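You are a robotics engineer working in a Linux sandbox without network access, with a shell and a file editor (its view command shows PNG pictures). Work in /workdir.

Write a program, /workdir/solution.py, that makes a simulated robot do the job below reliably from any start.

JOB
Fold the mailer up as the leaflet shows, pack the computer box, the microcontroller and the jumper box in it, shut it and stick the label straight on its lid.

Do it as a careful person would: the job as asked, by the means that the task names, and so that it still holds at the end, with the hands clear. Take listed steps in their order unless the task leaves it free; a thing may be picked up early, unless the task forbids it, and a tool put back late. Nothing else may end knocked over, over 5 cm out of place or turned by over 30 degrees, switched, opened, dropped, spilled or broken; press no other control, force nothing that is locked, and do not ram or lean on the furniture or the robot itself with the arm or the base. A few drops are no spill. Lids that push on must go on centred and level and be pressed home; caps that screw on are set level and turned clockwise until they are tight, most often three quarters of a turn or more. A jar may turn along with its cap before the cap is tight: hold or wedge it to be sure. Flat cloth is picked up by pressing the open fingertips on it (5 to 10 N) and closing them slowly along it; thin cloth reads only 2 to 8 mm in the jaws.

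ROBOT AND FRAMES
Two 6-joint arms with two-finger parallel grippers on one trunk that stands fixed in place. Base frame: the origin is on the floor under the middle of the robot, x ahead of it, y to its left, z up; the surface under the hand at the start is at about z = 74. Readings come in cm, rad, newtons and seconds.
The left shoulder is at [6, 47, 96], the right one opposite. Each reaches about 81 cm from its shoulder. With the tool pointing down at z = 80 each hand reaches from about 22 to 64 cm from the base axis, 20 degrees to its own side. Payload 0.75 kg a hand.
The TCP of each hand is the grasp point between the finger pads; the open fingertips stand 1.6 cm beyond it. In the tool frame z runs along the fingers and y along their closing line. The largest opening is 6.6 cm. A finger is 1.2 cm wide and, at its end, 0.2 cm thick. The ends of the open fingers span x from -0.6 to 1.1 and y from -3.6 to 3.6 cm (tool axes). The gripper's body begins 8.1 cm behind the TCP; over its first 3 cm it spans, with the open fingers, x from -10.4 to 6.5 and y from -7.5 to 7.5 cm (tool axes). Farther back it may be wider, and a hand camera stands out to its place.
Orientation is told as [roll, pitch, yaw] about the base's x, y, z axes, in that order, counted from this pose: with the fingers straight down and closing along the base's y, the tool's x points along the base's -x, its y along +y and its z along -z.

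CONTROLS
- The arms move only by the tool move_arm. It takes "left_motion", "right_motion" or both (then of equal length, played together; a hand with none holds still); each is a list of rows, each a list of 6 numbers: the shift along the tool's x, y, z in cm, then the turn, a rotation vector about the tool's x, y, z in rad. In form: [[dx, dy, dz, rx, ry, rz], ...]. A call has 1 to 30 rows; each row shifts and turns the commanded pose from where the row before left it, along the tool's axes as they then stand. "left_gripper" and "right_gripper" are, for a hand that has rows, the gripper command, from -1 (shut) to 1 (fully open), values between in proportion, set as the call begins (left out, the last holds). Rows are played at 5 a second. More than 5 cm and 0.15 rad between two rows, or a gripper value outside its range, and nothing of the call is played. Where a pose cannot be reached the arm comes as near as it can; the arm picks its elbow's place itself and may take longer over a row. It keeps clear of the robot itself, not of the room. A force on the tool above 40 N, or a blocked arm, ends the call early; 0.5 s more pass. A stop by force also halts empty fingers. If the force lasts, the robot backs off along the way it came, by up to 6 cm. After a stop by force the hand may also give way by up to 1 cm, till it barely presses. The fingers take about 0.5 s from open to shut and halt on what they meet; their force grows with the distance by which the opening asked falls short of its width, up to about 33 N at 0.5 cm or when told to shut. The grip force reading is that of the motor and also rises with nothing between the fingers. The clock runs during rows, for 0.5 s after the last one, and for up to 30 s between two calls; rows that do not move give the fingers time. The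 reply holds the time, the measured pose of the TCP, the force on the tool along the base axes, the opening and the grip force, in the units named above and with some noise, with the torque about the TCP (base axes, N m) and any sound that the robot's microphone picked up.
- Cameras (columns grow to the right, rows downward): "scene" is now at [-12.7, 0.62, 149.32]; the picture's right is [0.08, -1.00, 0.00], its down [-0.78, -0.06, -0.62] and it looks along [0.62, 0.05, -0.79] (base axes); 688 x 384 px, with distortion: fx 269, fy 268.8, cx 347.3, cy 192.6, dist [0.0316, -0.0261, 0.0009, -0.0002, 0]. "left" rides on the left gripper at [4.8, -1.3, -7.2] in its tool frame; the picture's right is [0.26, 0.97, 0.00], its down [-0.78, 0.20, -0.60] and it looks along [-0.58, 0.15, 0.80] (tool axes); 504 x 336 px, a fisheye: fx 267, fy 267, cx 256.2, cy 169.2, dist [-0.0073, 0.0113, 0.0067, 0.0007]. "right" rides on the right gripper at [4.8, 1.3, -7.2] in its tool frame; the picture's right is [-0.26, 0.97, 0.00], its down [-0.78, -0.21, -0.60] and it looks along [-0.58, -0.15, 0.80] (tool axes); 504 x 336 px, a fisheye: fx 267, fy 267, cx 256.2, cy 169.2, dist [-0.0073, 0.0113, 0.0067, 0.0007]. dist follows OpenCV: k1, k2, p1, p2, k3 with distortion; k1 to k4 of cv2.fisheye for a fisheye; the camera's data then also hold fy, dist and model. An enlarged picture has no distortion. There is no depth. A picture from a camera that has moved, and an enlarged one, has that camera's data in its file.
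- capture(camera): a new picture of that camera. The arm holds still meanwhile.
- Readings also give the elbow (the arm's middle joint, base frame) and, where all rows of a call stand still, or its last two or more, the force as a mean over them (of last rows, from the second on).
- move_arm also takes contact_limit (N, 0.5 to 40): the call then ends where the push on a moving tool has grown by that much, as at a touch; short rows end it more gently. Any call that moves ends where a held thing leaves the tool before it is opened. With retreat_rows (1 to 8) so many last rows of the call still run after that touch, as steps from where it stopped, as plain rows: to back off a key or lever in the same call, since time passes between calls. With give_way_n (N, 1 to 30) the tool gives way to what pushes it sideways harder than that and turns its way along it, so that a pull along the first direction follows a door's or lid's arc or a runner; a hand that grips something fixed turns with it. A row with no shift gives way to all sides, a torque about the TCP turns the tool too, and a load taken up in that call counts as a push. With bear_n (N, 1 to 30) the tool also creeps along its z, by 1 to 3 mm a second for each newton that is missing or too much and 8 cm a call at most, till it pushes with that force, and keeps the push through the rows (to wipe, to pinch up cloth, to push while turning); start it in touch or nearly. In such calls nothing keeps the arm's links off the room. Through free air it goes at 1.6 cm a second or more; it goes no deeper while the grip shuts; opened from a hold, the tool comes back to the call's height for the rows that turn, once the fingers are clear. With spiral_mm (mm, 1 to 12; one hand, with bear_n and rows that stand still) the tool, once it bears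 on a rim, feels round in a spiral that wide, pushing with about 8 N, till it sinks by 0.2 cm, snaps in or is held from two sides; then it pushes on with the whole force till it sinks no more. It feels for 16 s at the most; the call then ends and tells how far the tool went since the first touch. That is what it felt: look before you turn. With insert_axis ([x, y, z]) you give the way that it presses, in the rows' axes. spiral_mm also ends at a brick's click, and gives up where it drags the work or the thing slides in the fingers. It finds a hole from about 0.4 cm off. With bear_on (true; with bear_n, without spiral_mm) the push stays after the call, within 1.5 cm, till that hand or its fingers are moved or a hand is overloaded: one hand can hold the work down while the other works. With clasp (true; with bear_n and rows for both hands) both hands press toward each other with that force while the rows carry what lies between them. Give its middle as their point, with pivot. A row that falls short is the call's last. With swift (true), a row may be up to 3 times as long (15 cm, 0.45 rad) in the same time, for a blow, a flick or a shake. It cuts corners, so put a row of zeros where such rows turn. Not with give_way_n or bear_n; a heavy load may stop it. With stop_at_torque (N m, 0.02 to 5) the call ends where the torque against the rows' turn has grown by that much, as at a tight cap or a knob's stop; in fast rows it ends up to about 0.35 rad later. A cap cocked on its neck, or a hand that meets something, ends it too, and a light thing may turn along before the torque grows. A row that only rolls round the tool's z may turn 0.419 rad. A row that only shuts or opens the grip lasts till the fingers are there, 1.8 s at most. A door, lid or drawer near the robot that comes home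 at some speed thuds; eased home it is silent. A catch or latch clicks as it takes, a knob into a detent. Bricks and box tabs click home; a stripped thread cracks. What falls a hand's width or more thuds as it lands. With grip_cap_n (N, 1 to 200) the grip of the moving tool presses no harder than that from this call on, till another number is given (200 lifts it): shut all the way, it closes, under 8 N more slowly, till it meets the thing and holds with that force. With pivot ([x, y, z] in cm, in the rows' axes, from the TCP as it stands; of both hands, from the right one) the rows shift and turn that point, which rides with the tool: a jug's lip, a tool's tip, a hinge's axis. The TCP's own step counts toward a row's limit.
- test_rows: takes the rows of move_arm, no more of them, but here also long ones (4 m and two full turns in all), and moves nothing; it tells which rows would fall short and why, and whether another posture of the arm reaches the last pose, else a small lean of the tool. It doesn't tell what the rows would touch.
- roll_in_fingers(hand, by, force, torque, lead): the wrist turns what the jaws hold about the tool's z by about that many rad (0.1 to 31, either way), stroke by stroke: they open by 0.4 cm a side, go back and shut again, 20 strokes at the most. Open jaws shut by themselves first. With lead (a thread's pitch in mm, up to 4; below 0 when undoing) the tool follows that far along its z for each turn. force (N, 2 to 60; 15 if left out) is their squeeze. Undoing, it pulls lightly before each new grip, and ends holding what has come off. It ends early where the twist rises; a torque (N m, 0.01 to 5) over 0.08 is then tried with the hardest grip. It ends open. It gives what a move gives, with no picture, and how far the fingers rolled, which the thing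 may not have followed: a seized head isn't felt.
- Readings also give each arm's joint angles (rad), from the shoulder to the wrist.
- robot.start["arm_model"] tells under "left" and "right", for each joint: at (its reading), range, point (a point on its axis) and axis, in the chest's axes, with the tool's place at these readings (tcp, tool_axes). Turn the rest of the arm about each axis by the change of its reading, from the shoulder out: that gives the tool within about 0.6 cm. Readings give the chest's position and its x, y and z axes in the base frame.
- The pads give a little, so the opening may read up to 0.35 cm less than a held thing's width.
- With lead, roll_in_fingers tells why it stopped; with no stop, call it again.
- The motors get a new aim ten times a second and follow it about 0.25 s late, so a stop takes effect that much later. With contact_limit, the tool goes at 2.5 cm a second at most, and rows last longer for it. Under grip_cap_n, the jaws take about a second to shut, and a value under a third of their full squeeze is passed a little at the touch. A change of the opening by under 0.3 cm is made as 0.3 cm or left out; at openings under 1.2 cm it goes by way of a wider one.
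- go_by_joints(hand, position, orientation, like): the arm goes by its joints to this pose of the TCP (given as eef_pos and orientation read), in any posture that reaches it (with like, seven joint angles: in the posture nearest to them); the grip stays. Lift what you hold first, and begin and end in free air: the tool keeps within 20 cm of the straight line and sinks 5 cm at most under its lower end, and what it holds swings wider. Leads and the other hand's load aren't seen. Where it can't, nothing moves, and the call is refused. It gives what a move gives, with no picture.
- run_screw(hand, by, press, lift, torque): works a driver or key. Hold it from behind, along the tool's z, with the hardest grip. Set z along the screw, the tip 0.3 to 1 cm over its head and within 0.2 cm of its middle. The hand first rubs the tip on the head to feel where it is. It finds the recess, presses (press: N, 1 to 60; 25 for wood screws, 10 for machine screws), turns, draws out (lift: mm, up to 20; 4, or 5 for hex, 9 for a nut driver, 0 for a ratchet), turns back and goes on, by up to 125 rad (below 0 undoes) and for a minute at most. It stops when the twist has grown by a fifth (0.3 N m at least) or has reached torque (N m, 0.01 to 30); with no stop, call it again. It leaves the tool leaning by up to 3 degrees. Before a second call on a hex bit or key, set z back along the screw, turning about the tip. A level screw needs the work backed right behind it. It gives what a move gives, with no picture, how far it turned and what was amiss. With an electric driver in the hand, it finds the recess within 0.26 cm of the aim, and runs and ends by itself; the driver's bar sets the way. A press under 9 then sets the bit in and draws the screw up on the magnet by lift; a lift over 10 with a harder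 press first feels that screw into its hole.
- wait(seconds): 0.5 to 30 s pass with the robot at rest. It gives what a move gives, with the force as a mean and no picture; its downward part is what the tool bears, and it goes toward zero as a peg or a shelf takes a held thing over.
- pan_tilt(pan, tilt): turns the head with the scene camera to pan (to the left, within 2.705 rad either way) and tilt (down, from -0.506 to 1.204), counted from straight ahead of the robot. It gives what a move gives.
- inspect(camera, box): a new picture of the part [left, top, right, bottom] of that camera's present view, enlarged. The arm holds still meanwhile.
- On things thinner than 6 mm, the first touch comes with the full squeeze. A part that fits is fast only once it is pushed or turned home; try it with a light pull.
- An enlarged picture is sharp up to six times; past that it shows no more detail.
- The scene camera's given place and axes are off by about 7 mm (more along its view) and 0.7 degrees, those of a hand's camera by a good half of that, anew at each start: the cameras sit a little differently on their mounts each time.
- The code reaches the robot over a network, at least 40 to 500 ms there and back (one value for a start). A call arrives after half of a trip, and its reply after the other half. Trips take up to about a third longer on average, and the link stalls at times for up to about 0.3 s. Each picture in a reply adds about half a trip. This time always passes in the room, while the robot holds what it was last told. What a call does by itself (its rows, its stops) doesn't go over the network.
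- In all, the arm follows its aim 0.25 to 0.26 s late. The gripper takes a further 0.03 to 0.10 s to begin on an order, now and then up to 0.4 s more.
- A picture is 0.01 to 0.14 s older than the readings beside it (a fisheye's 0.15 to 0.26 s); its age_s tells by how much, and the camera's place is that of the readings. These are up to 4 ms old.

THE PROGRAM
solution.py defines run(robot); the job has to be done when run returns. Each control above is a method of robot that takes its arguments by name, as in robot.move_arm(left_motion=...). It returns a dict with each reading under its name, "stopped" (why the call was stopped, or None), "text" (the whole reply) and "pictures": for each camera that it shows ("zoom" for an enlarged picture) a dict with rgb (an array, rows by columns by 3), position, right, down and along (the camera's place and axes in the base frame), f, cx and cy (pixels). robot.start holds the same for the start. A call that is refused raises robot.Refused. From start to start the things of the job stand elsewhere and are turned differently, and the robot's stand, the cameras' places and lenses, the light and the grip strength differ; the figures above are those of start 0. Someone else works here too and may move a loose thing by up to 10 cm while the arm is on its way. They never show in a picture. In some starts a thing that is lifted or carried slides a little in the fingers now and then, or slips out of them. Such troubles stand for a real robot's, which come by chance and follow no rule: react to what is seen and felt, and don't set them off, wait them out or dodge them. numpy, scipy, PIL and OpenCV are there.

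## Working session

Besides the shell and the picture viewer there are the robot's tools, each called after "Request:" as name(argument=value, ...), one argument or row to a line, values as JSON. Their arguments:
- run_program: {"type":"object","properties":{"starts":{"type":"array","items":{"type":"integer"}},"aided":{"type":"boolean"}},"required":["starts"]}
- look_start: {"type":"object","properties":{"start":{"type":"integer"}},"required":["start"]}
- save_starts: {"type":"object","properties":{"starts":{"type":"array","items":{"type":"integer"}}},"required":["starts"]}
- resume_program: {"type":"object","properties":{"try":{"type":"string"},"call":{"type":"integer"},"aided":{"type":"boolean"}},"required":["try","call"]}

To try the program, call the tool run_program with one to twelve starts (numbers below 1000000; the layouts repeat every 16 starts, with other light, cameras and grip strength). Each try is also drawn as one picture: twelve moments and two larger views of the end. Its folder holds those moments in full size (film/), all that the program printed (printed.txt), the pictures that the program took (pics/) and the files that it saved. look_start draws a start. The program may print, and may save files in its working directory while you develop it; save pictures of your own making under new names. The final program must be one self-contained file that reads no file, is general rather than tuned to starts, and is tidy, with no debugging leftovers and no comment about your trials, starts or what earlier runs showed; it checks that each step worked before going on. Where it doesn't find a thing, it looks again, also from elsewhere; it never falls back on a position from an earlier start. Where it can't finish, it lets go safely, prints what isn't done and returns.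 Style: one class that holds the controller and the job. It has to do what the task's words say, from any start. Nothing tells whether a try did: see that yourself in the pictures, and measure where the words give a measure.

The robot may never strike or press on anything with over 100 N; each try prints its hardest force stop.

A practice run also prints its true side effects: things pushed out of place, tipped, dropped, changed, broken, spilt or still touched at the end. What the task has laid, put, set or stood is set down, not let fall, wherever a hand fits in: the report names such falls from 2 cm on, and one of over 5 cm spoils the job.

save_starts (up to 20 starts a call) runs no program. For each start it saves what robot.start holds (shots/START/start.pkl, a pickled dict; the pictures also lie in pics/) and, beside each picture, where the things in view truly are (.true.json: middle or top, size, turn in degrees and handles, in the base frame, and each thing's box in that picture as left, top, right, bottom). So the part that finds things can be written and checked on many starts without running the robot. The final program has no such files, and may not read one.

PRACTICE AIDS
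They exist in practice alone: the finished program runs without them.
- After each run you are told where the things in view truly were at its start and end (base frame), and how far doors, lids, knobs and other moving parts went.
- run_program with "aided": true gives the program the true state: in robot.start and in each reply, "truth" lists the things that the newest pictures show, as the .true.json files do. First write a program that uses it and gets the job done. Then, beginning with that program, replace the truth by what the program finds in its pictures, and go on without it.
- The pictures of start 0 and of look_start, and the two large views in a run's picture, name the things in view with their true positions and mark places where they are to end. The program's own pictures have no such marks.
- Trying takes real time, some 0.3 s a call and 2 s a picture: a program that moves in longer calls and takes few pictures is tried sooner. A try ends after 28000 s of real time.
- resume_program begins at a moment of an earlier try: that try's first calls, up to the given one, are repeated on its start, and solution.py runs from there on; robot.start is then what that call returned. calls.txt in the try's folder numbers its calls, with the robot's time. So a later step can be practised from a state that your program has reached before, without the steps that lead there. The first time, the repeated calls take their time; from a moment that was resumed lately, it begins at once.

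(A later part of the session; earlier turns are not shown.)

```bash
cd /workdir && cat src/b_room.py src/e_place.py
```

```text
    # ---- keeping clear ----

    @staticmethod
    def hand_points(width):
        """Points that fill the hand, in its own frame."""
        parts = [np.mgrid[tuple(slice(a, b, (int((b - a) / 2) + 2) * 1j) for a, b in zip(*part))].reshape(3, -1).T
                 for part in HAND_PARTS]
        for z in np.linspace(1.6, -7.7, 9):
            t = min(1, (1.6 - z) / 6.9)
            parts.append([(x, side * (width / 2 + y), z) for x in (-0.15 - 2.65 * t, 0.4, 0.9 + 1.9 * t)
                          for y in (0.45 * t, 0.25 + 2.75 * t) for side in (1, -1)])
        return np.concatenate(parts)

    def solids(self, h, mailer=True):
        """What a hand has to keep clear of, as blocks: their middles, axes and half sizes."""
        def block(low, high, origin=0, axes=np.eye(3)):
            return origin + axes @ np.add(low, high) / 2, axes, np.subtract(high, low) / 2

        blocks = [block(*DECK), block((19, -99, 60), (99, 99, TABLE))]
        for name, (x, y, z, yaw) in self.things.items():
            size = vec(*SIZES[name])
            blocks.append(block(size * [-0.5, -0.5, 0], size * [0.5, 0.5, 1], vec(x, y, z), about('z', yaw)))
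        blocks += [block((28, -150, TABLE), (60, self.strip[0] - inset, TABLE + height)) for inset, height in MAT_LOAD]
        blocks.append(block((25, self.strip[1], TABLE), (53, 150, TABLE + 2)))
        if mailer:
            for panel, (_, _, _, corners) in PANELS.items():
                origin, *units = self.to_world(folded(panel, np.r_[[[0, 0, 0]], np.eye(3)], self.angles))
                blocks.append(block((*np.min(corners, 0), 0), (*np.max(corners, 0), CARD), origin, (units - origin).T))
            p, R, places, _ = self.forward(-h, self.goal[-h][0])
            reach = self.width(-h) / 2
            fingers = [((-2.8, -reach - 3, -7.7), (2.8, reach + 3, -3)), ((-1.6, -reach - 1.6, -3), (1.6, reach + 1.6, 1.6))]
            blocks += [block(*part, p, R) for part in HAND_PARTS + fingers]
            blocks += [block([-3] * 3, [3] * 3, point) for point in np.linspace(places[2], places[4], 6)]
        return [np.array(column) for column in zip(*blocks)]

    def gaps(self, h, q, points, solids):
        """The distance of the hand and forearm from each block."""
        p, R, places, _ = self.forward(h, q)
        middles, axes, halves = solids
        world = np.r_[points @ R.T + p, np.linspace(places[2], places[4], 8)]
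        out = np.abs((world - middles[:, None]) @ axes) - halves[:, None]
        distance = np.linalg.norm(np.maximum(out, 0), axis=2) + np.minimum(out.max(2), 0)
        distance[:, -8:] -= 3.5
        return distance.min(1)

    def clearance(self, h, ways, width=0, mailer=False):
        """How far the hand, but for its fingertips, keeps from everything at these waypoints; -inf if one is out of reach."""
        postures = [self.posture(h, p, R) for p, R, _, _ in ways]
        if any(q is None or abs(q[4]) < 0.15 for q in postures) or np.abs(np.diff(postures, axis=0)).max() > 2:
            return -np.inf
        solids, points = self.solids(h, mailer), self.hand_points(width)
        gaps = np.min([self.gaps(h, q, points[points[:, 2] < -1.5] if mailer else points, solids) for q in postures], axis=0)
        deck = [column[:1] for column in solids]
        gaps[0] = min(gaps[0], *(self.gaps(h, q - self.offset[h], points, deck)[0] for q in postures)) - 0.7
        return np.delete(gaps, 1).min()

    def choose(self, h, options, width=0, margin=2.0, mailer=False):
        """Of several lists of waypoints, the index of the first that is in reach and clear, else of the clearest."""
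        scores = []
        for ways in options:
            scores.append(self.clearance(h, ways, width, mailer))
            if scores[-1] >= margin:
                break
        if max(scores) == -np.inf:
            raise Setback(f'the {NAME[h]} hand cannot reach {options[0][0][0].round(1)}')
        return int(np.argmax(scores))

    def route(self, h, target, points):
        """Joint angles to pass on a clear way to the target."""
        solids, start = self.solids(h), self.goal[h][0]
        needed = np.minimum(np.minimum(self.gaps(h, start, points, solids), self.gaps(h, target, points, solids)), 2.7) - 0.3

        def slack(a, b):
            count = 3 + int(np.abs(b - a).max() / 0.07)
            return min((self.gaps(h, q, points, solids) - needed).min() for q in np.linspace(a, b, count))

        def detours(q):
            p, R, _, _ = self.forward(h, q)
            shifts = [vec(0, 0, 6), -7 * R[:, 2], vec(0, 7 * h, 7), vec(0, 0, 13), vec(0, 13 * h, 5), vec(-3, 14 * h, 14)]
            found = [self.inverse(h, p + shift, R, q) for shift in shifts]
            return [(q, 9)] + [(a, slack(q, a)) for a in found if a is not None]

        best = slack(start, target), [target]
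        if best[0] < 0:
            pairs = [(i + j, a, b, min(s, t)) for i, (a, s) in enumerate(detours(start)) for j, (b, t) in enumerate(detours(target))]
            for _, a, b, ends in sorted(pairs, key=lambda pair: pair[0])[1:]:
                if ends > best[0] and best[0] < 0:
                    stops = [q for q in (a, b) if q is not start and q is not target]
                    best = max(best, (min(ends, slack(a, b)), stops + [target]), key=lambda found: found[0])
        return best[1]

    def travel(self, h, way, grip=None, bend=1, load=None):
        """Take a hand through free air to a waypoint, round whatever stands between."""
        target = self.posture(h, *way[:2], bend)
        if target is None:
            raise Setback(f'the {NAME[h]} hand cannot reach {way[0].round(1)}')
        points = self.hand_points(max(self.width(h), grip or 0))
        if load is not None:
            points = np.r_[points, load]
        if not self.swing({h: self.route(h, target, points)}, rest=1, grip=None if grip is None else {h: grip},
                          carrying=load is not None):
            if load is None:
                self.jump(h, self.pose(h)[0] + 3 * UP, self.pose(h)[1], bend)
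            elif self.reading['stopped']:
                return
            self.swing({h: self.route(h, target, points)}, rest=1, carrying=load is not None)
        (p, R), (p2, R2, _, _) = self.pose(h), self.forward(h, target)
        miss = np.linalg.norm(p - p2) + 5 * np.linalg.norm(rotvec(R.T @ R2))
        if miss > 3:
            raise Setback(f'the {NAME[h]} hand did not get to {way[0].round(1)}')
        if miss > 0.45:
            self.anchor(h)
            self.swing({h: [target]}, rest=1)

    def park(self, h, out=30):
        """Take a hand out of the scene camera's view of the mailer."""
        p = vec(32, self.place[1] / 2 + out * h, TABLE + 19)
        off = self.pose(h)[0] - p
        if np.hypot(off[0], off[2]) > 3 or off[1] * h < -3:
            self.travel(h, (p, lean(-90 * h, 10, -90 * h)))

    def pin(self, h, options, width=0, force=15, height=CARD, entry=(0, 0, 3.5)):
        """Hold the mailer down with the fingertips; options are pairs of a point and tool axes."""
        index = self.choose(h, [[self.way((*point, height + up), R) for up in (-2.5, 5)] for point, R in options], width)
        point, R = options[index]
        spot = vec(*point, height + 0.5 * abs(R[2, 0]) + 0.25 * abs(R[2, 1]))
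        for _ in range(3):
            self.travel(h, self.way(spot + entry, R), width)
            self.move({h: [self.way(spot + up * UP, R) for up in (entry[2] / 2, 1)]}, speed=9)
            self.move({h: self.way(spot, R, -4 * UP)}, speed=4, rest=1)
            touch = self.tip(h)[2]
            self.lean_on({h: -force * UP})
            if touch - self.tip(h)[2] > 0.3:
                self.lean_on({h: -force * UP})
            if not self.reading['stopped'] and abs(self.tip(h)[2] - spot[2]) < 1:
                return
            force *= 0.85
            self.unpin(h, entry)
        raise Setback('the mailer could not be held down')

    def unpin(self, h, away=(0, 0, 3.5)):
        """Take the weight off, lift the hand and go on till it has made this shift in the mailer's frame."""
        self.lean_on({h: 0 * UP})
        tip, R = self.tip(h), about('z', -self.place[2]) @ self.pose(h)[1]
        self.move({h: [self.way(tip + shift, R) for shift in (away[2] / 2 * UP, away)]}, speed=15)

    # ---- making room ----

    def choose_work_place(self):
        """Where the flat mailer leaves the hands room between the feeder, the frames and the robot."""
        x, y = self.things['label'][:2]
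        self.work_place = vec(np.interp(x, [42, 47], [33.4, 34.2]), np.clip(min(y + 27.5, self.strip[1] - 25.3), -6, 12.5), -6)

    @staticmethod
    def distances(outlines):
        """A top view that tells each cell's distance from the nearest of these outlines."""
        free = np.ones(GRID.shape[:2], np.uint8)
        for outline in outlines:
            cv2.fillPoly(free, [np.int32(np.round(2 * (outline[:, :2] - GRID[0, 0])))[:, ::-1]], 0)
        return cv2.distanceTransform(free, cv2.DIST_L2, 5) / 2

    def wanted_place(self):
        """The work place, adjusted to the left hand's reach and to the room that the mailer takes up at present."""
        x, y, yaw = self.work_place
        if not self.angles.get(('wall', BACK)):
            return vec(min(33.1, self.strip[2] - 29.8), max(y, -3.5), yaw)
        if self.is_locked(RIGHT) and len(self.packed) < len(ITEMS):
            return vec(x, np.clip(y, -1, 6.5), yaw)
        return vec(x, max(y, -1) if self.is_locked(LEFT) else y, yaw)

    def parking_spots(self, name, ignored=None, reserved=()):
        """Places for one of the goods out of the way of the folding, the best first; none if it can stay."""
        def gaps(outlines, spots, fingers=0):
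            points = np.mgrid[-1:1:9j, -1:1:7j, 0:1].reshape(3, -1).T * vec(*SIZES[name]) / 2
            points = np.r_[points, [(x, side * (SIZES[name][1] / 2 + fingers), 0) for x in (-1, 0, 1) for side in (1, -1)]]
            cells = np.array([2 * ((points @ about('z', spot[3]).T + spot[:3])[:, :2] - GRID[0, 0]) for spot in spots])
            return sample(self.distances(outlines), cells[..., ::-1]).min(1)

        def field(x0, x1, y0, y1):
            return np.array([(x0, y0, 0), (x1, y0, 0), (x1, y1, 0), (x0, y1, 0)])

        blank, here, (right, left, back) = np.c_[OUTLINE, 0 * OUTLINE[:, 0]], self.things[name], self.strip
        swept = [self.to_world(blank, place) for place in np.linspace(self.place, self.wanted_place(), 5)]
        busy = swept[1:] + [self.to_world(field(*room), self.work_place) for room in HAND_ROOM] + list(reserved)
        if gaps(busy, [here])[0] > 0.3:
            return []
        others = [corners(*thing)[:4] for thing in self.things.items() if thing[0] not in (name, ignored)]
        others += [field(0, 84, -69, max(right, -69)), field(0, self.things['label'][0] + 9, min(left, 69), 69),
                   field(0, 84, min(left + 3, 69), 69), field(0, 22.5, -69, 69), field(back, 84, -69, 69)]
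        spots = np.array([(here[0] + x / 2, here[1] + y / 2, TABLE, yaw) for x in range(-24, 29, 1) for y in range(-32, 33, 2)
                          for yaw in (here[3], self.work_place[2], self.work_place[2] - 90 * np.sign(here[1] - self.place[1]))])
        room = np.minimum(np.minimum(gaps(busy + swept[:1], spots), gaps(others, spots, 1.2) + 0.3), 1.3)
        cost = 0.035 * np.linalg.norm(spots[:, :2] - here[:2], axis=1) + 0.05 * (spots[:, 3] != here[3])
        return [spots[i] for i in np.argsort(cost - room)[:40] if room[i] > 0.2]

    def parking_spot(self, name):
        """Where to put one of the goods, or None. The jumper box also makes way for the computer box."""
        reserved = []
        if name == 'jumper box':
            for spot in self.parking_spots('computer box', name)[:1]:
                reserved.append(corners('computer box', np.r_[0, 0, 0, spot[3]])[:4] * 1.35 + spot[:3])
        spots = (spot + (0, 0, 0, flip) for spot in self.parking_spots(name, reserved=reserved) for flip in (0, 180))
        return next((spot for spot in spots if self.plan_carry(name, spot)), None)

    def slide_mailer(self):
        """Slide the mailer to the work place, one hand pressing on each of its sides; the one that goes farther presses harder."""
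        start, end = self.place, self.wanted_place()

        def at(h, hold, place, up=0, force=0):
            point, tilt, away = hold
            R = about('z', (place[2] + end[2]) / 2) @ about('y', away) @ lean(-90 * h, tilt, -90 * h)
            return self.spot(self.to_world(point, place) + up * UP, R, -force * UP)

        holds, lengths = {}, {}
        for h in NAME:
            options = [((np.clip(32 - start[0] + y * h * sind(start[2]), -3, 4), y * h, CARD + 0.2), tilt, away)
                       for away in (0, 14) for y, tilt in ((19, 14), (11.5, 26))]
            options = [((-0.5, 6.3 * h, RIM + 0.1), 50, 0)] if self.is_locked(h) else options
            holds[h] = options[self.choose(h, [[at(h, hold, start, -1.5), at(h, hold, end)] for hold in options], margin=0.8)]
            lengths[h] = np.linalg.norm(at(h, holds[h], end)[0] - at(h, holds[h], start)[0])
            self.travel(h, at(h, holds[h], start, 4), 0)
        force = {h: 3 + 6 * lengths[h] / max(lengths.values()) for h in NAME}
        self.move({h: [at(h, holds[h], start, *step) for step in ((1, 0), (0, 3), (0, force[h]))] for h in NAME}, speed=5, rest=1)
        ways = {h: [at(h, holds[h], place, 0, force[h]) for place in np.linspace(start, end, 5)[1:]] for h in NAME}
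        self.move(ways, speed=4, rest=2)
        lead = dict.fromkeys(NAME, 0)
        for _ in range(3):
            lag = {h: np.clip(ways[h][-1][0] - self.pose(h)[0], -1.2, 1.2) * (1, 1, 0) for h in NAME}
            if np.linalg.norm(list(lag.values()), axis=1).max() < 0.2:
                break
            lead = {h: lead[h] + lag[h] for h in NAME}
            self.move({h: (ways[h][-1][0] + lead[h], *ways[h][-1][1:]) for h in NAME}, speed=3, rest=2)
        self.move({h: [ways[h][-1], at(h, holds[h], end), at(h, holds[h], end, 4)] for h in NAME})
        self.place = end

    def tow_mailer(self):
        """Pinch the front wall from above and bring the mailer to the work place by it."""
        start, end, angle = self.place, self.wanted_place(), self.angles['wall', FRONT]

        def at(h, place, up=0):
            R = about('z', place[2]) @ about('y', max(angle, 76) - 90) @ lean(-90 * h, 0, 180)
            return self.spot(self.to_world(self.wall_point(FRONT, angle, 3.7, 0, 0), place) - up * R[:, 2], R)

        h = max(NAME, key=lambda h: min(self.clearance(h, [at(h, start, 5), at(h, start), at(h, end)]), 1.5) + h * start[1] / 100)
        self.travel(h, at(h, start, 5), 2.8)
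        self.move({h: at(h, start)}, speed=6)
        self.move({h: at(h, start)}, rest=4, grip={h: 0}, grip_cap_n=20)
        self.move({h: [at(h, place, 0.1) for place in np.linspace(start, end, 4)[1:]]}, speed=5, turn=0.3, rest=2)
        self.move({h: at(h, end)}, rest=2, grip={h: 2.8}, grip_cap_n=200)
        self.move({h: at(h, end, 5)})
        self.place = end

    def settle(self, doubtful=None, slack=1):
        """Take the hands away, look at the mailer and bring it back to the work place if it has strayed."""
        for attempt in range(4):
            for h in NAME:
                self.park(h)
            self.locate(doubtful)
            if attempt == 3 or (np.abs(self.place - self.wanted_place()) < (slack + attempt / 4) * vec(0.9, 1.3, 3)).all():
                return
            if self.angles.get(('wall', FRONT), 0) > 55 and self.angles.get('lid', 0) < 30:
                self.tow_mailer()
            else:
                self.slide_mailer()
```

```bash
cd /workdir && cat src/f_fold.py src/g_pack.py
```

```text
    # ---- folding ----

    def prise(self, h, x, edge, length, top, steps):
        """Lift a flat flap by the friction of one fingertip against its cut edge. Returns the table's height as felt."""
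        out, by, R = vec(0, h, 0), vec(0.35, 3.45 * h, 1.5), lean(-90 * h, 8, -90 * h)
        rim = vec(x, edge * h, 0)
        self.travel(h, self.way(rim + 1.2 * out + 3 * UP, R, by=by), 6.6)
        self.move({h: [self.way(rim + 0.8 * out + 0.5 * UP, R, by=by), self.way(rim + 0.8 * out, R, -3 * UP, by)]}, speed=5, rest=1)
        table = float(np.clip(self.tip(h, by)[2], -0.4, 0.5))

        def at(angle, squeeze=0, down=0, gap=0):
            spoke = cosd(angle) * out + sind(angle) * UP
            return self.way(rim - length * out + (length + gap) * spoke + table * UP, R, -squeeze * spoke - down * UP, by)

        self.move({h: [at(0, *forces) for forces in ((4, 3), (6, 2.5), (8, 2), (10, 2), (10, 2), (10, 2))]}, speed=4)
        self.move({h: [at(a, np.interp(a, [30, top], [10, 6])) for a in np.linspace(0, top, steps)]}, speed=5)
        self.move({h: [at(top), at(top, gap=2)]}, speed=10)
        return table

    def lift_ear(self, end):
        """Bend a left ear up a little, so that a finger gets under it."""
        self.pin(RIGHT, [((8 if end == BACK else -6, -3), lean(90, tilt, 90)) for tilt in (25, 15, 35, 45)], 0.5, 17)
        self.lean_on({RIGHT: vec(0, 3, -17)})
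        table = self.prise(LEFT, 8.3 if end == BACK else -7.6, 13.65, 5.15, 55, 17)
        self.angles['ear', end, LEFT] = 25
        self.unpin(RIGHT)
        return table

    def raise_wall(self, end, table):
        """Take an end wall by its left ear and bend it so far over that it springs back to upright.

        Returns False, with nothing bent, if the fingers miss the ear."""
        if end == BACK:
            self.pin(RIGHT, [((x, -5), lean(azimuth, 41, 180)) for x in (-2.5, -1.7) for azimuth in (77, 84, 91, 98)], 4.5, 16)
            keys = [(0, 48, -9), (30, 42, 6), (55, 30, 20), (75, 10, 28), (88, -8, 30), (112, -25, 30), (150, -30, 30)]
        else:
            self.pin(RIGHT, [((2.6, y), lean(0, 14, 180)) for y in (-4.5, -7, -9.5, -12)], 5, 16)
            keys = [(0, 48, -15), (30, 48, 5), (55, 34, 28), (75, 14, 42), (88, -4, 45), (100, -8, 45), (124, -24, 42), (150, -32, 40)]
        keys = np.array(keys, float).T

        def at(wall, along=0, inward=0):
            ear, slant = np.interp(wall, keys[0], keys[1]), np.interp(wall, keys[0], keys[2])
            R = about('y', -end * wall) @ about('x', ear) @ about('z', -end * slant) @ lean(-90, 90, -90)
            point = folded(('ear', end, LEFT), (10.3 * end, 9.9, CARD / 2), {('wall', end): wall, ('ear', end, LEFT): ear})
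            push = along * vec(-end * sind(wall), 0, cosd(wall)) - inward * vec(end * cosd(wall), 0, sind(wall))
            return self.way(point + table * UP, R, push, vec(0.35, 0, 1.5))

        def under(y, z, width=4.4):
            R = about('x', keys[1, 0]) @ about('z', -end * keys[2, 0]) @ lean(-90, 90, -90)
            return self.way((10.1 * end, y, table + z), R, by=vec(0.35, width / 2, 1.5))

        self.travel(LEFT, under(15.2, 3.5), 4.4, bend=-end)
        self.move({LEFT: [under(14.6, 0.75), under(12, 0.75), under(9.9, 0.8)]}, speed=5)
        self.move({LEFT: under(9.7, 1.0, 2.2)}, speed=4, grip={LEFT: 2.2})
        self.move({LEFT: at(0)}, speed=2, rest=2, grip={LEFT: 0}, grip_cap_n=25)
        if self.width(LEFT) < 0.08:
            self.move({LEFT: [under(11, 1.5), under(15.2, 3.5)]}, grip={LEFT: 4.4}, grip_cap_n=200)
            self.unpin(RIGHT)
            return False
        self.move({LEFT: [at(*step) for step in ((10, 1), (20, 2), (30, 2.3), (42, 2.6), (55, 3), (65, 3.3, 1), (75, 3.6, 2),
                                                 (82, 3.9, 3), (88, 4.1, 4), (100, 4.7, 7), (110, 5.3, 10))]}, speed=4, rest=1)
        self.unpin(RIGHT, (0, -13, 4))
        self.move({LEFT: [at(124, 6.5, 8.5), at(135, 8.5, 8), at(148, 11, 7)]}, speed=4, rest=1)
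        self.call('wait', seconds=15)
        self.move({LEFT: [at(*step) for step in ((135, 4.5, 6), (124, 3, 6), (112, 2.2, 6), (100, 1.2, 5), (88, 0.3, 2), (86,))]}, speed=8)
        self.move({LEFT: at(86)}, grip={LEFT: 3}, rest=1, grip_cap_n=200)
        self.move({LEFT: self.goal_way(LEFT, -7 * at(86)[1][:, 2])})
        self.angles.update({('wall', end): 86, ('ear', end, LEFT): 0})
        return True

    def hold_floor(self, h, brace=False):
        """Hold the mailer down by its floor. To brace, the hand also keeps both end walls from leaning inward."""
        x, width = (-1.3, 4.4) if brace else (-2, 0)
        spots = [(4.7, 0), (4.4, 10)] if self.is_locked(h) else [(5.8, 8), (5.8, 18)]
        self.pin(h, [((x, y * h), lean(-90 * h, tilt, 180)) for y, tilt in spots], width, 14, entry=OVER_RIM)

    def draw_ear(self, h):
        """Reach over a back ear's upper edge and draw the ear out from under the lid's wing."""
        panel = 'ear', BACK, h
        first, (azimuth, tilt, roll) = self.angles.get(panel, 0), (-65, 55, -25) if h == LEFT else (35, 50, -15)

        def at(angle, gap=0.3, height=4.2, force=0):
            point, deeper = (folded(panel, (5.67 + height, 12.2 * h, z), {**self.angles, panel: angle}) for z in (-gap, 1 - gap))
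            return self.way(point, lean(azimuth, tilt - np.interp(angle, [40, 100], [0, 6]), roll), force * (deeper - point))

        self.travel(h, at(first, -2.5, 9), 0)
        self.move({h: [at(first, 0.6, 6.7), at(first, 1.3)]}, speed=5)
        self.move({h: [at(angle, 0.3, 4.2 + angle / 200, angle / 70) for angle in np.linspace(first, 102, 9)]}, speed=5, rest=8)
        self.move({h: [at(75, 0.5, 4.8), at(60, 0.8, 5), at(60, 0.8, 9)]})
        self.angles[panel] = 48

    def fold_ear(self, h, end):
        """Push an ear in, so far that it springs back to square."""
        panel, by = ('ear', end, h), vec(-0.15 if end == BACK else 0.9, 0, 1.6)
        first = min(self.angles.get(panel, 0) - 5, 45)

        def at(angle, force=1, reach=3.7, gap=0.2):
            early = np.interp(angle, [0, 80] if end == FRONT else [45, 110], [1, 0])

            def point(gap, angle):
                return folded(panel, (end * (7.8 + 1.7 * early), (8.5 + reach) * h, -gap), {**self.angles, panel: angle})

            lead = angle + np.interp(angle, [90, 140], [0, 25])
            push = force * np.interp(angle, [0, 60, 125, 146], [0, 1.2, 2, 4.5]) * (point(0, lead) - point(1, lead))
            if end == FRONT:
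                return self.way(point(gap + 0.8 * early, angle), lean(-90 * h, 50 - 42 * early, -90 * h), push, by)
            return self.way(point(gap, angle), lean(-90 * h, np.interp(angle, [100, 135], [44, 49]), -90 * h), push, by)

        entry = at(first, 0, 3.7, 2.0 if end == FRONT else 1.3)
        self.travel(h, (entry[0] + (4 * UP if end == FRONT else -4.5 * entry[1][:, 2]), entry[1]), 0)
        self.move({h: entry})
        self.move({h: [at(angle) for angle in np.linspace(first, 146, 11)]}, speed=6, rest=1)
        self.call('wait', seconds=10)
        self.move({h: [at(angle, 0) for angle in (120, 95, 80)] + [at(80, 0, 4.5, 3)]}, speed=10)
        self.angles[panel] = 90

    def raise_side(self, h):
        """Get a finger under a side panel and stand its outer wall up."""
        table = self.prise(h, 0, 21.95, 6.5, 58, 17)
        self.angles.update({('top', h): 8, ('inner', h): 20})
        by, R = vec(0.35, 3.4 * h, 1.5), lean(-90 * h, 50, -90 * h)

        def at(outer, tilt, force=2.2, gap=0.1, along=1.4):
            angles = {('outer', h): outer, ('top', h): 7, ('inner', h): 30}
            return self.way(folded(('inner', h), (0, (15.83 + along) * h, -gap), angles), lean(-90 * h, tilt, -90 * h),
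                            force * vec(0, -h * sind(outer + 15), cosd(outer + 15)), by)

        self.travel(h, self.way((0, 24 * h, 4.5), R, by=by), 6.6)
        self.move({h: [self.way((0, y * h, table + z), R, by=by) for y, z in ((23.4, 1.6), (22.3, 0.65), (17.4, 0.65))]}, speed=6)
        self.move({h: [at(*step) for step in ((5, 50), (15, 48), (30, 42), (45, 34), (60, 26), (75, 18), (88, 12))]}, speed=5, rest=1)
        self.move({h: [at(70, 18, 0), at(50, 22, 0, 0.3), at(35, 22, 0, 0.6), at(35, 22, 0, 1.5, 8)]}, speed=9)
        self.angles['outer', h] = 40

    def wall_point(self, end, angle, height, y, gap):
        return folded(('wall', end), (end * (5.67 + height), y, CARD / 2 - gap), {('wall', end): angle})

    def right_wall(self, h, end, top):
        """Push an end wall upright again, which its ear has levered outward."""
        def front(angle, height=5.0, force=0):
            return self.way(self.wall_point(FRONT, angle, height, 6.3 * h, 0.9), lean(-90 * h, 16, -90 * h), (force, 0, 0))

        def back(angle, y=10.5, gap=0.75):
            return self.way(self.wall_point(BACK, angle, 11.3, y * h, gap), lean(-90 * h, 55, -90 * h))

        first = min(self.angles['wall', end], 78)
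        if end == FRONT:
            self.travel(h, front(first - 16, 9.5), 0)
            self.move({h: front(first - 16, 6)})
            self.move({h: [front(first), front(top - 4, force=2)]}, speed=5, rest=4)
            self.move({h: [front(68, 6), front(68, 10)]})
        else:
            self.travel(h, back(first - 7, 16, 1.5), 0)
            self.move({h: back(first - 7, 10.5, 1.5)})
            self.move({h: [back(first + 5), back(88), back(top)]}, speed=6, rest=4)
            self.move({h: [back(85), back(74), back(74, 17)]})
        self.angles['wall', end] = 85

    def roll_side(self, h):
        """Roll a raised side over the ears, pinch it flat and press its tabs into the slots.

        The crease of the wall's top has to give before that of the inner wall, so the finger pushes close to it."""
        x, clicks = -1, self.clicks

        def at(outer, top, inner, along=0.9, force=0, tilt=None, twist=0, width=3.2, gap=0.1, inward=0):
            tilt = tilt or 42 + outer / 5
            angles = {('outer', h): outer, ('top', h): top, ('inner', h): inner}
            point, deeper = (folded(('inner', h), (x, (15.83 + along) * h, z), angles) for z in (-gap, 1 - gap))
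            normal = (deeper - point) * [1, (deeper - point)[1] * h < 0, 1]
            return self.way(point, lean(-90 * h, tilt, -90 * h) @ about('y', twist), force * normal - vec(0, h * inward, 0),
                            vec(0.35, -h * width / 2, 1.5))

        def astride(z, force=0):
            return self.way((x, 8.5 * h, z), lean(-90 * h, 0, -90 * h) @ about('y', -25), -force * UP, vec(0.35, 0, 1.5))

        def crest(z, force):
            return self.way((x, 7.4 * h, z), lean(-90 * h, 60, -90 * h), (0, -2.5 * h, -force), vec(0.35, -1.6 * h, 1.5))

        self.travel(h, at(40, 6, 22, 6, gap=4), 3.2)
        self.move({h: at(40, 6, 22, gap=1.5)})
        self.move({h: [at(48, 6, 22, force=1), at(62, 7, 23, force=1.5), at(76, 8, 24, force=2), at(90, 10, 26, force=3)]}, speed=5, rest=1)
        self.move({h: [at(90, 18, 32, force=7), at(90, 32, 38, force=11)]}, speed=1.5, rest=1)
        self.move({h: at(90, 50, 45, force=13, inward=1)}, speed=1.5, rest=1)
        self.move({h: crest(6.3, 19)}, speed=1.5, rest=3)
        self.call('wait', seconds=5)
        self.move({h: crest(7.3, 0)}, speed=4)
        widths = [4.8, 5.0, 5.0, 4.5, 3.7]
        ways = [at(90, 55, 48, 3, 0, 35, -12, 4.8, 0.3, 2), at(90, 62, 55, 3.7, 3, 29, -15, 5.0, 0, 2),
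                at(90, 72, 60, 4.6, 3, 21, -21, 5.0, 0, 2), at(90, 80, 66, 5.3, 3, 11, -25, 4.5, 0, 2), astride(1.7, -1)]
        for q, way, width in zip(self.past_straight_wrist(h, ways), ways, widths):
            self.glide(h, q, way[2], grip={h: width}, grip_cap_n=12)
        for _ in range(4):
            self.set_grip(h, 0, 12)
            self.set_grip(h, 0, rows=3)
            if self.width(h) < 1.15:
                self.move({h: [astride(1.7, 12), astride(1.5, 19)]}, speed=1, rest=3)
                self.move({h: astride(1.7)})
                if self.clicks - clicks >= 2:
                    break
            self.set_grip(h, self.width(h) + 0.7, rows=2)
            self.move({h: astride(1.7, -1)})
        self.set_grip(h, 2.5, rows=3)
        self.move({h: astride(8.5)})
        self.angles.update({('outer', h): 90, ('top', h): 90, ('inner', h): 90, ('wall', BACK): 88, ('wall', FRONT): 88})

    def seat_side(self, h):
        """Press the top of a locked side wall level."""
        def at(z, force=0):
            return self.way((-1, 8.1 * h, z), lean(-90 * h, 0, -90 * h) @ about('y', -25), -force * UP, vec(0.35, 0, 1.6))

        self.move({h: at(8.5)}, grip={h: 0}, rest=2)
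        self.move({h: [at(7.3), at(6.9, 3), at(6.8, 14)]}, speed=3, rest=2)
        self.move({h: [at(6.9), at(9)]})

    # ---- moving the goods ----

    def plan_carry(self, name, target, side=0):
        """The hand, the half turn and the two tilts with which a thing can be taken and set down at a target, or None."""
        best, source = (-np.inf, None), self.things.pop(name)
        hands = (LEFT, RIGHT) if source[1] > self.place[1] else (RIGHT, LEFT)
        for askew, h, tilt, flip in itertools.product((0, 12, -12, 22, -22), hands, (16, 22, 27), (0, 180)):
            take, put = ([self.holding(name, pose, up, tilt, turn) for up in (0, 7)]
                         for pose, turn in ((source + (0, 0, 0, flip), askew), (target, side)))
            score = min(self.clearance(h, take, 6.6, True), self.clearance(h, put, SIZES[name][1] + 0.6, True) + 1.5)
            best = max(best, (score - abs(askew) / 20, (h, flip, tilt, askew)), key=lambda option: option[0])
            if best[0] > 1.2 - abs(askew) / 20:
                break
        self.things[name] = source
        return best[1]

    def holding(self, name, pose, up, tilt, side=0, force=0):
        """A waypoint that has a thing between the fingers whose lowest edge is `up` above a pose (x, y, z, yaw)."""
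        R = about('z', pose[3]) @ about('x', side) @ lean(0, tilt, 180)
        return self.spot(pose[:3] + (GRIP_HEIGHT + up + abs(sind(side)) * SIZES[name][1] / 2) * UP, R, -force * UP)

    def carry(self, name, target, side=0, height=8):
        """Take a thing by its long sides and set it down at a pose, tipped sideways if the hand needs the room."""
        plan = self.plan_carry(name, target, side)
        if plan is None:
            raise Setback(f'the {name} is out of reach')
        (h, flip, tilt, askew), size, source = plan, vec(*SIZES[name]), self.things.pop(name)

        def take(up):
            return self.holding(name, source + (0, 0, 0, flip), up, tilt, askew)

        def put(up, force=0):
            return self.holding(name, target, up, tilt, side, force)

        def check():
            if abs(self.width(h) - size[1] + 0.12) > 0.5:
                self.move({h: self.goal_way(h)}, rest=2, grip={h: 6.6}, grip_cap_n=200)
                self.move({h: self.goal_way(h, 6 * UP)})
                raise Setback(f'the {name} is not in the hand')

        self.travel(h, take(5), min(6.6, size[1] + 2))
        source = self.fit_thing(self.hand_view(h), name, source)
        if source is None:
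            raise Setback(f'the {name} is no longer where it was')
        self.move({h: [take(2), take(0)]}, speed=6, rest=1)
        self.move({h: take(0)}, rest=4, grip={h: 0}, grip_cap_n=22)
        check()
        self.move({h: take(min(height, 4))}, speed=6, carrying=True)
        check()
        load = np.mgrid[-1:1:5j, -1:1:3j, 0:2:2j].reshape(3, -1).T * size / 2 - GRIP_HEIGHT * UP
        self.travel(h, put(height), load=load @ lean(0, tilt, 180) + TIP)
        check()
        self.move({h: [put(1), put(0.3)]}, speed=5, carrying=True)
        self.move({h: put(0, 1)}, speed=2, rest=1, carrying=True)
        self.move({h: put(0)}, rest=2, grip={h: size[1] + 0.6}, grip_cap_n=200)
        self.move({h: [put(2), put(height + 1)]}, speed=8)

    def is_packed(self, name):
        """Whether enough of a thing's colour shows in the mailer's opening."""
        rim = self.to_world([(x, y, RIM) for x, y in ((5.5, 8), (-5.5, 8), (-5.5, -8), (5.5, -8))])
        cam = self.scene_view(rim, 3)
        tint, lit = self.tint(cam, name)
        opening = cv2.fillPoly(np.zeros(tint.shape, np.uint8), [np.int32(project(cam, rim))], 1) > 0
        share = ((tint > TINTS[name][1]) * lit)[opening].mean()
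        return share * 11 * 16 > 0.3 * SIZES[name][0] * SIZES[name][1]
```

```bash
cd /workdir && cat src/h_shut.py src/i_label.py src/j_job.py src/z_run.py
```

```text
    # ---- shutting ----

    def hold_goods(self, h):
        """Hold the packed mailer down through the box that lies on top."""
        x, y, z, _ = SLOTS['jumper box']
        options = [((x - 1.6, y + 0.6 * h), about('x', -h * out) @ lean(0, 10, 180)) for out in (0, 10, 20, 28)]
        self.pin(h, options, 0, 16, z + SIZES['jumper box'][2], (-1, 0, 6.5))

    def hold_wall(self, h):
        """Hold the mailer down from outside the lid's way, with the flat of a finger on a side wall."""
        self.pin(h, [((-0.5, 8.25 * h), lean(-90 * h, 68, roll * h)) for roll in (-90, 90)], 0, 10, RIM)

    def crease_tuck(self):
        """Take the tuck from the side and bend it over, no farther than it has to go later: its spring holds the lid."""
        def at(angle, inset=0):
            point = folded('tuck', (27.2, 5.4 + inset, CARD / 2), {**self.angles, 'tuck': angle})
            return self.way(point, about('y', -angle) @ lean(-90, 62, 180), by=vec(0.35, 0, 1.5))

        self.travel(LEFT, at(0, 5), 4)
        self.move({LEFT: at(0)}, speed=7)
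        self.move({LEFT: at(0)}, rest=4, grip={LEFT: 0}, grip_cap_n=25)
        if self.width(LEFT) < 0.08:
            self.move({LEFT: [at(0), at(0), at(0, 6)]}, grip={LEFT: 4}, grip_cap_n=200)
            raise Setback('the tuck is not in the hand')
        self.move({LEFT: [at(angle) for angle in np.linspace(0, 100, 9)]}, rest=2)
        self.move({LEFT: [at(angle) for angle in (85, 68, 50)]})
        self.move({LEFT: at(50)}, rest=1, grip={LEFT: 2.5}, grip_cap_n=200)
        self.move({LEFT: at(50, 6)}, speed=10)
        self.angles['tuck'] = 48

    def fold_wing(self, h):
        """Push a wing in, so far that it springs back to square."""
        panel = 'wing', h
        first = min(self.angles.get(panel, 0), 30)

        def at(angle, force=1, gap=0.2, reach=4.0):
            def point(gap, angle):
                return folded(panel, (16.6, (7.64 + reach) * h, -gap), {**self.angles, panel: angle})

            lead = angle + np.interp(angle, [90, 140], [0, 22])
            push = force * np.interp(angle, [0, 20, 60, 125, 158], [0, 2, 2.5, 3, 6]) * (point(0, lead) - point(1, lead))
            return self.way(point(gap, angle), lean(-90 * h, np.interp(angle, [0, 100], [45, 68]), -90 * h), push, vec(-0.15, 0, 1.6))

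        self.travel(h, at(first, 0, 3, 9), 0)
        self.move({h: at(first, 0, 3)})
        self.move({h: [at(angle) for angle in np.linspace(first, 158, 12)]}, speed=6, rest=1)
        self.call('wait', seconds=10)
        self.move({h: [at(angle, 0) for angle in (125, 100, 80)] + [at(80, 0, 4)]}, speed=10)
        self.angles[panel] = 90

    def shut_lid(self):
        """With one finger on the tuck and one on the lid, lead the tuck in behind the front wall, then press the lid down."""
        def face(panel, x, lid, tuck):
            angles = {**self.angles, 'lid': lid, 'tuck': tuck}
            point, deeper = (folded(panel, (x, 0, z), angles) for z in (0, 1))
            return point, deeper - point

        def axes(lid, tilt):
            return about('x', np.interp(lid, [0, 62], [-42, -12])) @ lean(0, tilt, 90)

        def on_tuck(lid, tuck, tilt, width, along=4.0, gap=0):
            point, inward = face('tuck', 23 + along, lid, tuck)
            push = (tuck - 50) / 19 * inward + np.interp(lid, [12, 30], [0, 1.8]) * face('lid', 20, lid, tuck)[1]
            return self.way(point - gap * inward, axes(lid, tilt), push, vec(0.7, -width / 2 - 0.05, 1.6))

        def on_lid(lid, tilt, along, force=2, gap=0):
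            point, inward = face('lid', 11.97 + along, lid, 90)
            return self.way(point - gap * inward, axes(lid, tilt), force * inward, vec(0.7, 2.45, 1.6))

        first = self.angles.get('lid', 0)
        if first < 25:
            self.travel(LEFT, on_tuck(0, 50, -7, 6, gap=3), 6)
            self.move({LEFT: on_tuck(0, 50, -7, 6, gap=1)})
            self.move({LEFT: [on_tuck(*step, 6) for step in ((0, 55, -8), (5, 75, -12), (12, 95, -10))]}, speed=4)
            self.move({LEFT: on_tuck(14, 97, -8, 4.7)}, grip={LEFT: 4.7}, speed=2, rest=1)
            self.move({LEFT: [on_tuck(*step, 4.7) for step in ((20, 100, -3), (30, 104, 5), (48, 110, 17))]}, speed=4)
        elif first < 65:
            self.travel(LEFT, on_tuck(first, 55, 15, 4.7, gap=3), 4.7)
            self.move({LEFT: [on_tuck(first, tuck, 17, 4.7) for tuck in (55, 75, 95, 110)]}, speed=4)
        if first < 65:
            self.move({LEFT: [on_tuck(*step, 4.7) for step in ((55, 112, 22), (62, 113, 26))]}, speed=3)
            self.move({LEFT: on_tuck(71, 110, 26, 4.7, 3.8)}, speed=3)
            self.move({LEFT: [on_lid(74, 18, 8.2), on_lid(77, 10, 9.3)]}, speed=3)
        else:
            self.travel(LEFT, on_lid(first, 10, 9.3, 0, 3), 4.7)
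        self.move({LEFT: [on_lid(84, 8, 9.3), on_lid(90, 8, 9.3, 4), on_lid(92, 8, 9.3, 7)]}, speed=3, rest=1)
        self.lean_on({RIGHT: 0 * UP})
        self.move({RIGHT: self.goal_way(RIGHT, 0.3 * UP - 5 * self.pose(RIGHT)[1][:, 2])}, speed=5)
        self.call('wait', seconds=15)
        self.move({LEFT: [on_lid(90, 8, 9.3, 0), on_lid(90, 8, 9.3, 0, 5)]}, speed=6)
        self.angles.update({'lid': 90, 'tuck': 90})

    def see_lid(self):
        """Tell from the side how far the lid is down; from the head it looks the same shut and ajar."""
        self.travel(LEFT, self.way((0, 20, 11), lean(-90, 28, 0)), 6.6)
        cam, fits = self.hand_view(LEFT), []
        for lid, tuck in ((90, 90), (80, 97), (70, 100), (58, 65), (45, 60)):
            parts = slabs({**self.angles, 'lid': lid, 'tuck': tuck})
            _, share = self.fit_shape(cam, 'card', lambda v: [self.to_world(part, v) for part in parts], self.place,
                                      vec(0.3, 0.3, 1.5), (0.6, 0.3))
            fits.append((share + 0.05 * (lid == 90), lid, tuck))
        _, self.angles['lid'], self.angles['tuck'] = max(fits)

    # ---- labelling ----

    def label_hold(self, middle, yaw, bend, shift=(0, 0, 0)):
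        """A waypoint that has the near right corner of a level label in the jaws, bent up by an angle."""
        (x, y, slant), turn = self.label_grip, about('z', yaw)
        R = turn @ about('x', -bend) @ about('z', -slant) @ lean(90, 90, 90)
        return self.spot(middle + turn @ (vec(x, y, 0) + shift), R, by=vec(0.35, 0, 1.5))

    def peel_label(self):
        """Pinch the label by its free corner and peel it off the feeder from that end."""
        pose, self.label_grip = self.things.pop('label'), vec(*LABEL_GRIP)

        def at(bend, *shift):
            return self.label_hold(pose[:3], pose[3] + 90, bend, shift or (0, 0, 0))

        self.travel(RIGHT, at(45, -1.5, -3, 3.5), 2.6, bend=-1)
        pose = self.fit_thing(self.hand_view(RIGHT), 'label', pose)
        if pose is None:
            raise Setback('the label is no longer where it was')
        self.move({RIGHT: [at(45, -0.7, -1.2, 1.2), at(45)]}, speed=4, rest=1)
        self.move({RIGHT: at(45)}, rest=4, grip={RIGHT: 0}, grip_cap_n=200)
        self.move({RIGHT: [at(40, 0, 0.1, 1), at(34, 0, 0.5, 2.5), at(30, 0, 1.1, 5)]}, speed=2.5, carrying=True)
        self.move({RIGHT: at(30, -2, 1.5, 9)}, speed=6, carrying=True)

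    def see_held_label(self):
        """Measure how the label sits in the jaws. Returns whether it is there."""
        p, R = self.pose(RIGHT)
        pinch, jaws = p + R @ vec(0.35, 0, 1.5), R @ lean(90, 90, 90).T

        def shape(v):
            flat = corners('label', vec(-v[0], -v[1], 0, 90))[:4]
            return [pinch + flat @ (jaws @ about('z', v[2]) @ about('x', -v[3])).T]

        start = np.r_[self.label_grip, 6]
        cam = self.scene_view(shape(start)[0], 3)
        fits = [self.fit_shape(cam, 'label', shape, start + (0, 0, turn, 0), vec(0.5, 0.5, 10, 3), (1, 0.5, 0.25, 0.2), 0.2)
                for turn in (-12, -4, 4)]
        values, share = max(fits, key=lambda fit: fit[1])
        if share > 0.5:
            self.label_grip = values[:3]
        return share > 0.5

    def lay_label(self):
        """Lay the label on the lid from its free end, press it down and draw the fingers out."""
        def at(*shift):
            return self.label_hold(self.to_world((*LABEL_PLACE, RIM - 0.15)), self.place[2], 30, shift)

        def dabs(*places):
            return [self.way((LABEL_PLACE[0], LABEL_PLACE[1] + y, RIM + z), lean(-90, 25, -90), -force * UP)
                    for y in places for z, force in ((0.8, 0), (0, 5), (0, 5), (0.8, 0))]

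        self.travel(RIGHT, at(0, 1.1, 9), bend=-1, load=np.zeros((1, 3)))
        self.move({RIGHT: at(0, 1.1, 6)}, speed=5, rest=2, carrying=True)
        if not self.see_held_label():
            self.move({RIGHT: at(0, -4, 9)}, grip={RIGHT: 2.6})
            raise Setback('the label is not in the hand')
        self.move({RIGHT: at(0, 1.2, 5.6)}, speed=3, rest=2, carrying=True)
        self.move({RIGHT: [at(0, 1.2, 4), at(0, 0.6, 2.4), at(0, 0.15, 0.9)]}, speed=2, rest=1, carrying=True)
        self.travel(LEFT, (dabs(3.7)[0][0] + 3 * UP, dabs(3.7)[0][1]), 0)
        self.move({LEFT: dabs(3.7, 2.2, 0.7)[:-1]}, speed=3)
        self.move({RIGHT: at(0, 0.15, 0.9)}, grip={RIGHT: 0.8}, rest=2)
        self.move({RIGHT: [at(-0.3, -1.2, 1.2), at(-1, -3, 1.9)]}, speed=2)
        self.move({RIGHT: at(-1, -8, 8)})
        self.move({LEFT: dabs(0.7, -0.8, -2.3, -3.7)[3:]}, speed=3)
        self.move({LEFT: self.goal_way(LEFT, 5 * UP)})

    def label_is_on(self):
        """Whether the label shows flat and straight on the lid."""
        pose = vec(*self.to_world((*LABEL_PLACE, RIM - 0.15)), self.place[2] + 90)
        found = self.fit_thing(self.scene_view(corners('label', pose), 4), 'label', pose)
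        return found is not None and abs(found[3] - pose[3]) < 8

    # ---- the job ----

    def persist(self, step, *arguments, tries=4):
        """Do a step, and after a setback clear the hands and do it again."""
        for attempt in range(tries):
            try:
                return step(*arguments)
            except (Setback, self.robot.Refused) as trouble:
                print(f'setback: {trouble}')
                if attempt == tries - 1:
                    raise
                self.clear_hands()

    def clear_hands(self):
        """Let go of whatever the hands pinch or press on and take them away."""
        for h in NAME:
            try:
                self.lean_on({h: 0 * UP})
                self.move({h: self.goal_way(h)}, rest=2, grip={h: min(6.6, self.width(h) + 1.2)}, grip_cap_n=200)
                if self.tip(h)[2] < 15:
                    self.move({h: self.goal_way(h, 3 * UP - 4 * self.pose(h)[1][:, 2])})
            except (Setback, self.robot.Refused):
                self.resync(h)
            try:
                self.park(h)
            except (Setback, self.robot.Refused):
                self.jump(h, vec(30, 30 * h, 100), DOWN)

    def survey(self):
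        self.calibrate()
        for name in ITEMS + ['label']:
            self.find(name)
        self.find_strip()
        self.choose_work_place()

    def move_aside(self, name):
        if name not in self.things or self.parking_spot(name) is not None:
            self.find(name)
            spot = self.parking_spot(name)
            if spot is not None:
                self.carry(name, spot, height=2.8)
                self.find(name)

    def stand_wall(self, end):
        ear, wall = ('ear', end, LEFT), ('wall', end)
        for lifted in (end, -end):
            if not self.angles.get(('wall', lifted)) and self.angles.get(('ear', lifted, LEFT), 0) < 9:
                self.settle()
                self.table[lifted] = self.lift_ear(lifted)
        self.settle({ear: (0, 40)})
        if not self.angles.get(wall) and not self.raise_wall(end, self.table[end]):
            self.angles[ear] = 0
            raise Setback('the fingers missed an ear')
        self.settle({wall: (0, 100), ear: (-30, 30)}, slack=9)
        if self.angles[wall] < 60:
            self.angles.update({wall: 0, ear: 0})
            raise Setback('an end wall did not stay up')

    def turn_ears_in(self, h):
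        ears = [('ear', end, h) for end in (BACK, FRONT)]
        doubtful = {('wall', BACK): (60, 95), ears[0]: (-45, 100), ears[1]: (0, 0)}
        self.settle(doubtful)
        for _ in range(3):
            self.hold_floor(-h, brace=not self.is_locked(-h))
            if self.angles[ears[0]] < 28:
                self.draw_ear(h)
            for ear in ears:
                if self.angles[ear] < 77:
                    self.fold_ear(h, ear[1])
            self.unpin(-h, OVER_RIM)
            self.settle(doubtful, slack=1.5)
            if min(self.angles[ear] for ear in ears) >= 77:
                return
        raise Setback('the ears did not stay in')

    def stand_side(self, h):
        doubtful = {('outer', h): (0, 60), ('inner', h): (0, 60)}
        self.settle(doubtful, slack=1.5)
        if self.angles['outer', h] < 20:
            self.hold_floor(-h)
            self.raise_side(h)
            self.unpin(-h, OVER_RIM)
            self.settle(doubtful, slack=9)
        if self.angles['outer', h] < 20:
            raise Setback('a side panel did not come up')

    def lock_side(self, h):
        self.settle(slack=9)
        self.hold_floor(-h)
        for top in (99, 103, 107):
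            leaning = [end for end in (FRONT, BACK) if self.angles['wall', end] < 82]
            for end in leaning:
                self.right_wall(h, end, top)
            if leaning:
                self.park(h)
                self.locate({('wall', BACK): (60, 95)})
        self.roll_side(h)
        self.seat_side(h)
        self.park(h)
        self.unpin(-h, OVER_RIM)
        self.settle({('outer', h): (45, 90)}, slack=9)
        if self.angles['outer', h] < 75:
            self.angles.update({('top', h): 50, ('inner', h): 58})
            raise Setback('the tabs of a side did not stay in their slots')
        self.angles['outer', h] = 90

    def pack(self, name):
        self.settle(slack=1.5)
        if name in self.things or not self.is_packed(name):
            self.find(name)
            x, y, z, side = SLOTS[name]
            self.carry(name, vec(*self.to_world((x, y, z)), self.place[2]), side)
            self.settle(slack=9)
            if not self.is_packed(name):
                raise Setback(f'the {name} is not in the mailer')
        self.packed.add(name)

    def turn_wing_in(self, h):
        self.settle({('wing', h): (-30, 100)}, slack=1.5)
        self.hold_goods(-h)
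        self.fold_wing(h)
        self.park(h)
        self.unpin(-h, (-1, 0, 7))
        self.settle({('wing', h): (0, 100)}, slack=9)
        if self.angles['wing', h] < 75:
            raise Setback('a wing did not stay in')

    def shut(self):
        self.settle(slack=1.5)
        self.hold_wall(RIGHT)
        self.locate()
        if self.angles.get('tuck', 0) < 20:
            self.crease_tuck()
        self.shut_lid()
        self.settle(slack=9)
        self.see_lid()
        if self.angles['lid'] < 85:
            raise Setback('the lid did not stay shut')

    def stick_label(self):
        self.settle(slack=2.5)
        self.find('label')
        self.peel_label()
        self.locate()
        self.lay_label()
        self.settle(slack=9)

    def steps(self):
        """The job's steps in order: what each achieves, the method and its arguments."""
        return [('finding the things', self.survey),
                *[(f'moving the {name} out of the way', self.move_aside, name) for name in ITEMS[::-1]],
                ('standing the back wall up', self.stand_wall, BACK), ('standing the front wall up', self.stand_wall, FRONT),
                *[(f'{what} on the {NAME[h]}', step, h) for h in NAME for what, step in (
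                    ('folding the ears in', self.turn_ears_in), ('raising the side', self.stand_side), ('locking the side', self.lock_side))],
                *[(f'packing the {name}', self.pack, name) for name in ITEMS],
                *[(f'folding the {NAME[h]} wing', self.turn_wing_in, h) for h in NAME],
                ('shutting the lid', self.shut), ('sticking the label on', self.stick_label)]

    def run(self):
        steps = self.steps()
        for index, (_, step, *arguments) in enumerate(steps):
            try:
                self.persist(step, *arguments)
            except (Setback, self.robot.Refused):
                self.clear_hands()
                print('Not done:', '; '.join(what for what, *_ in steps[index:]))
                return
        print('The job is done.' if self.label_is_on() else 'Not done: the label does not show straight on the lid.')


def run(robot):
    MailerJob(robot).run()
```

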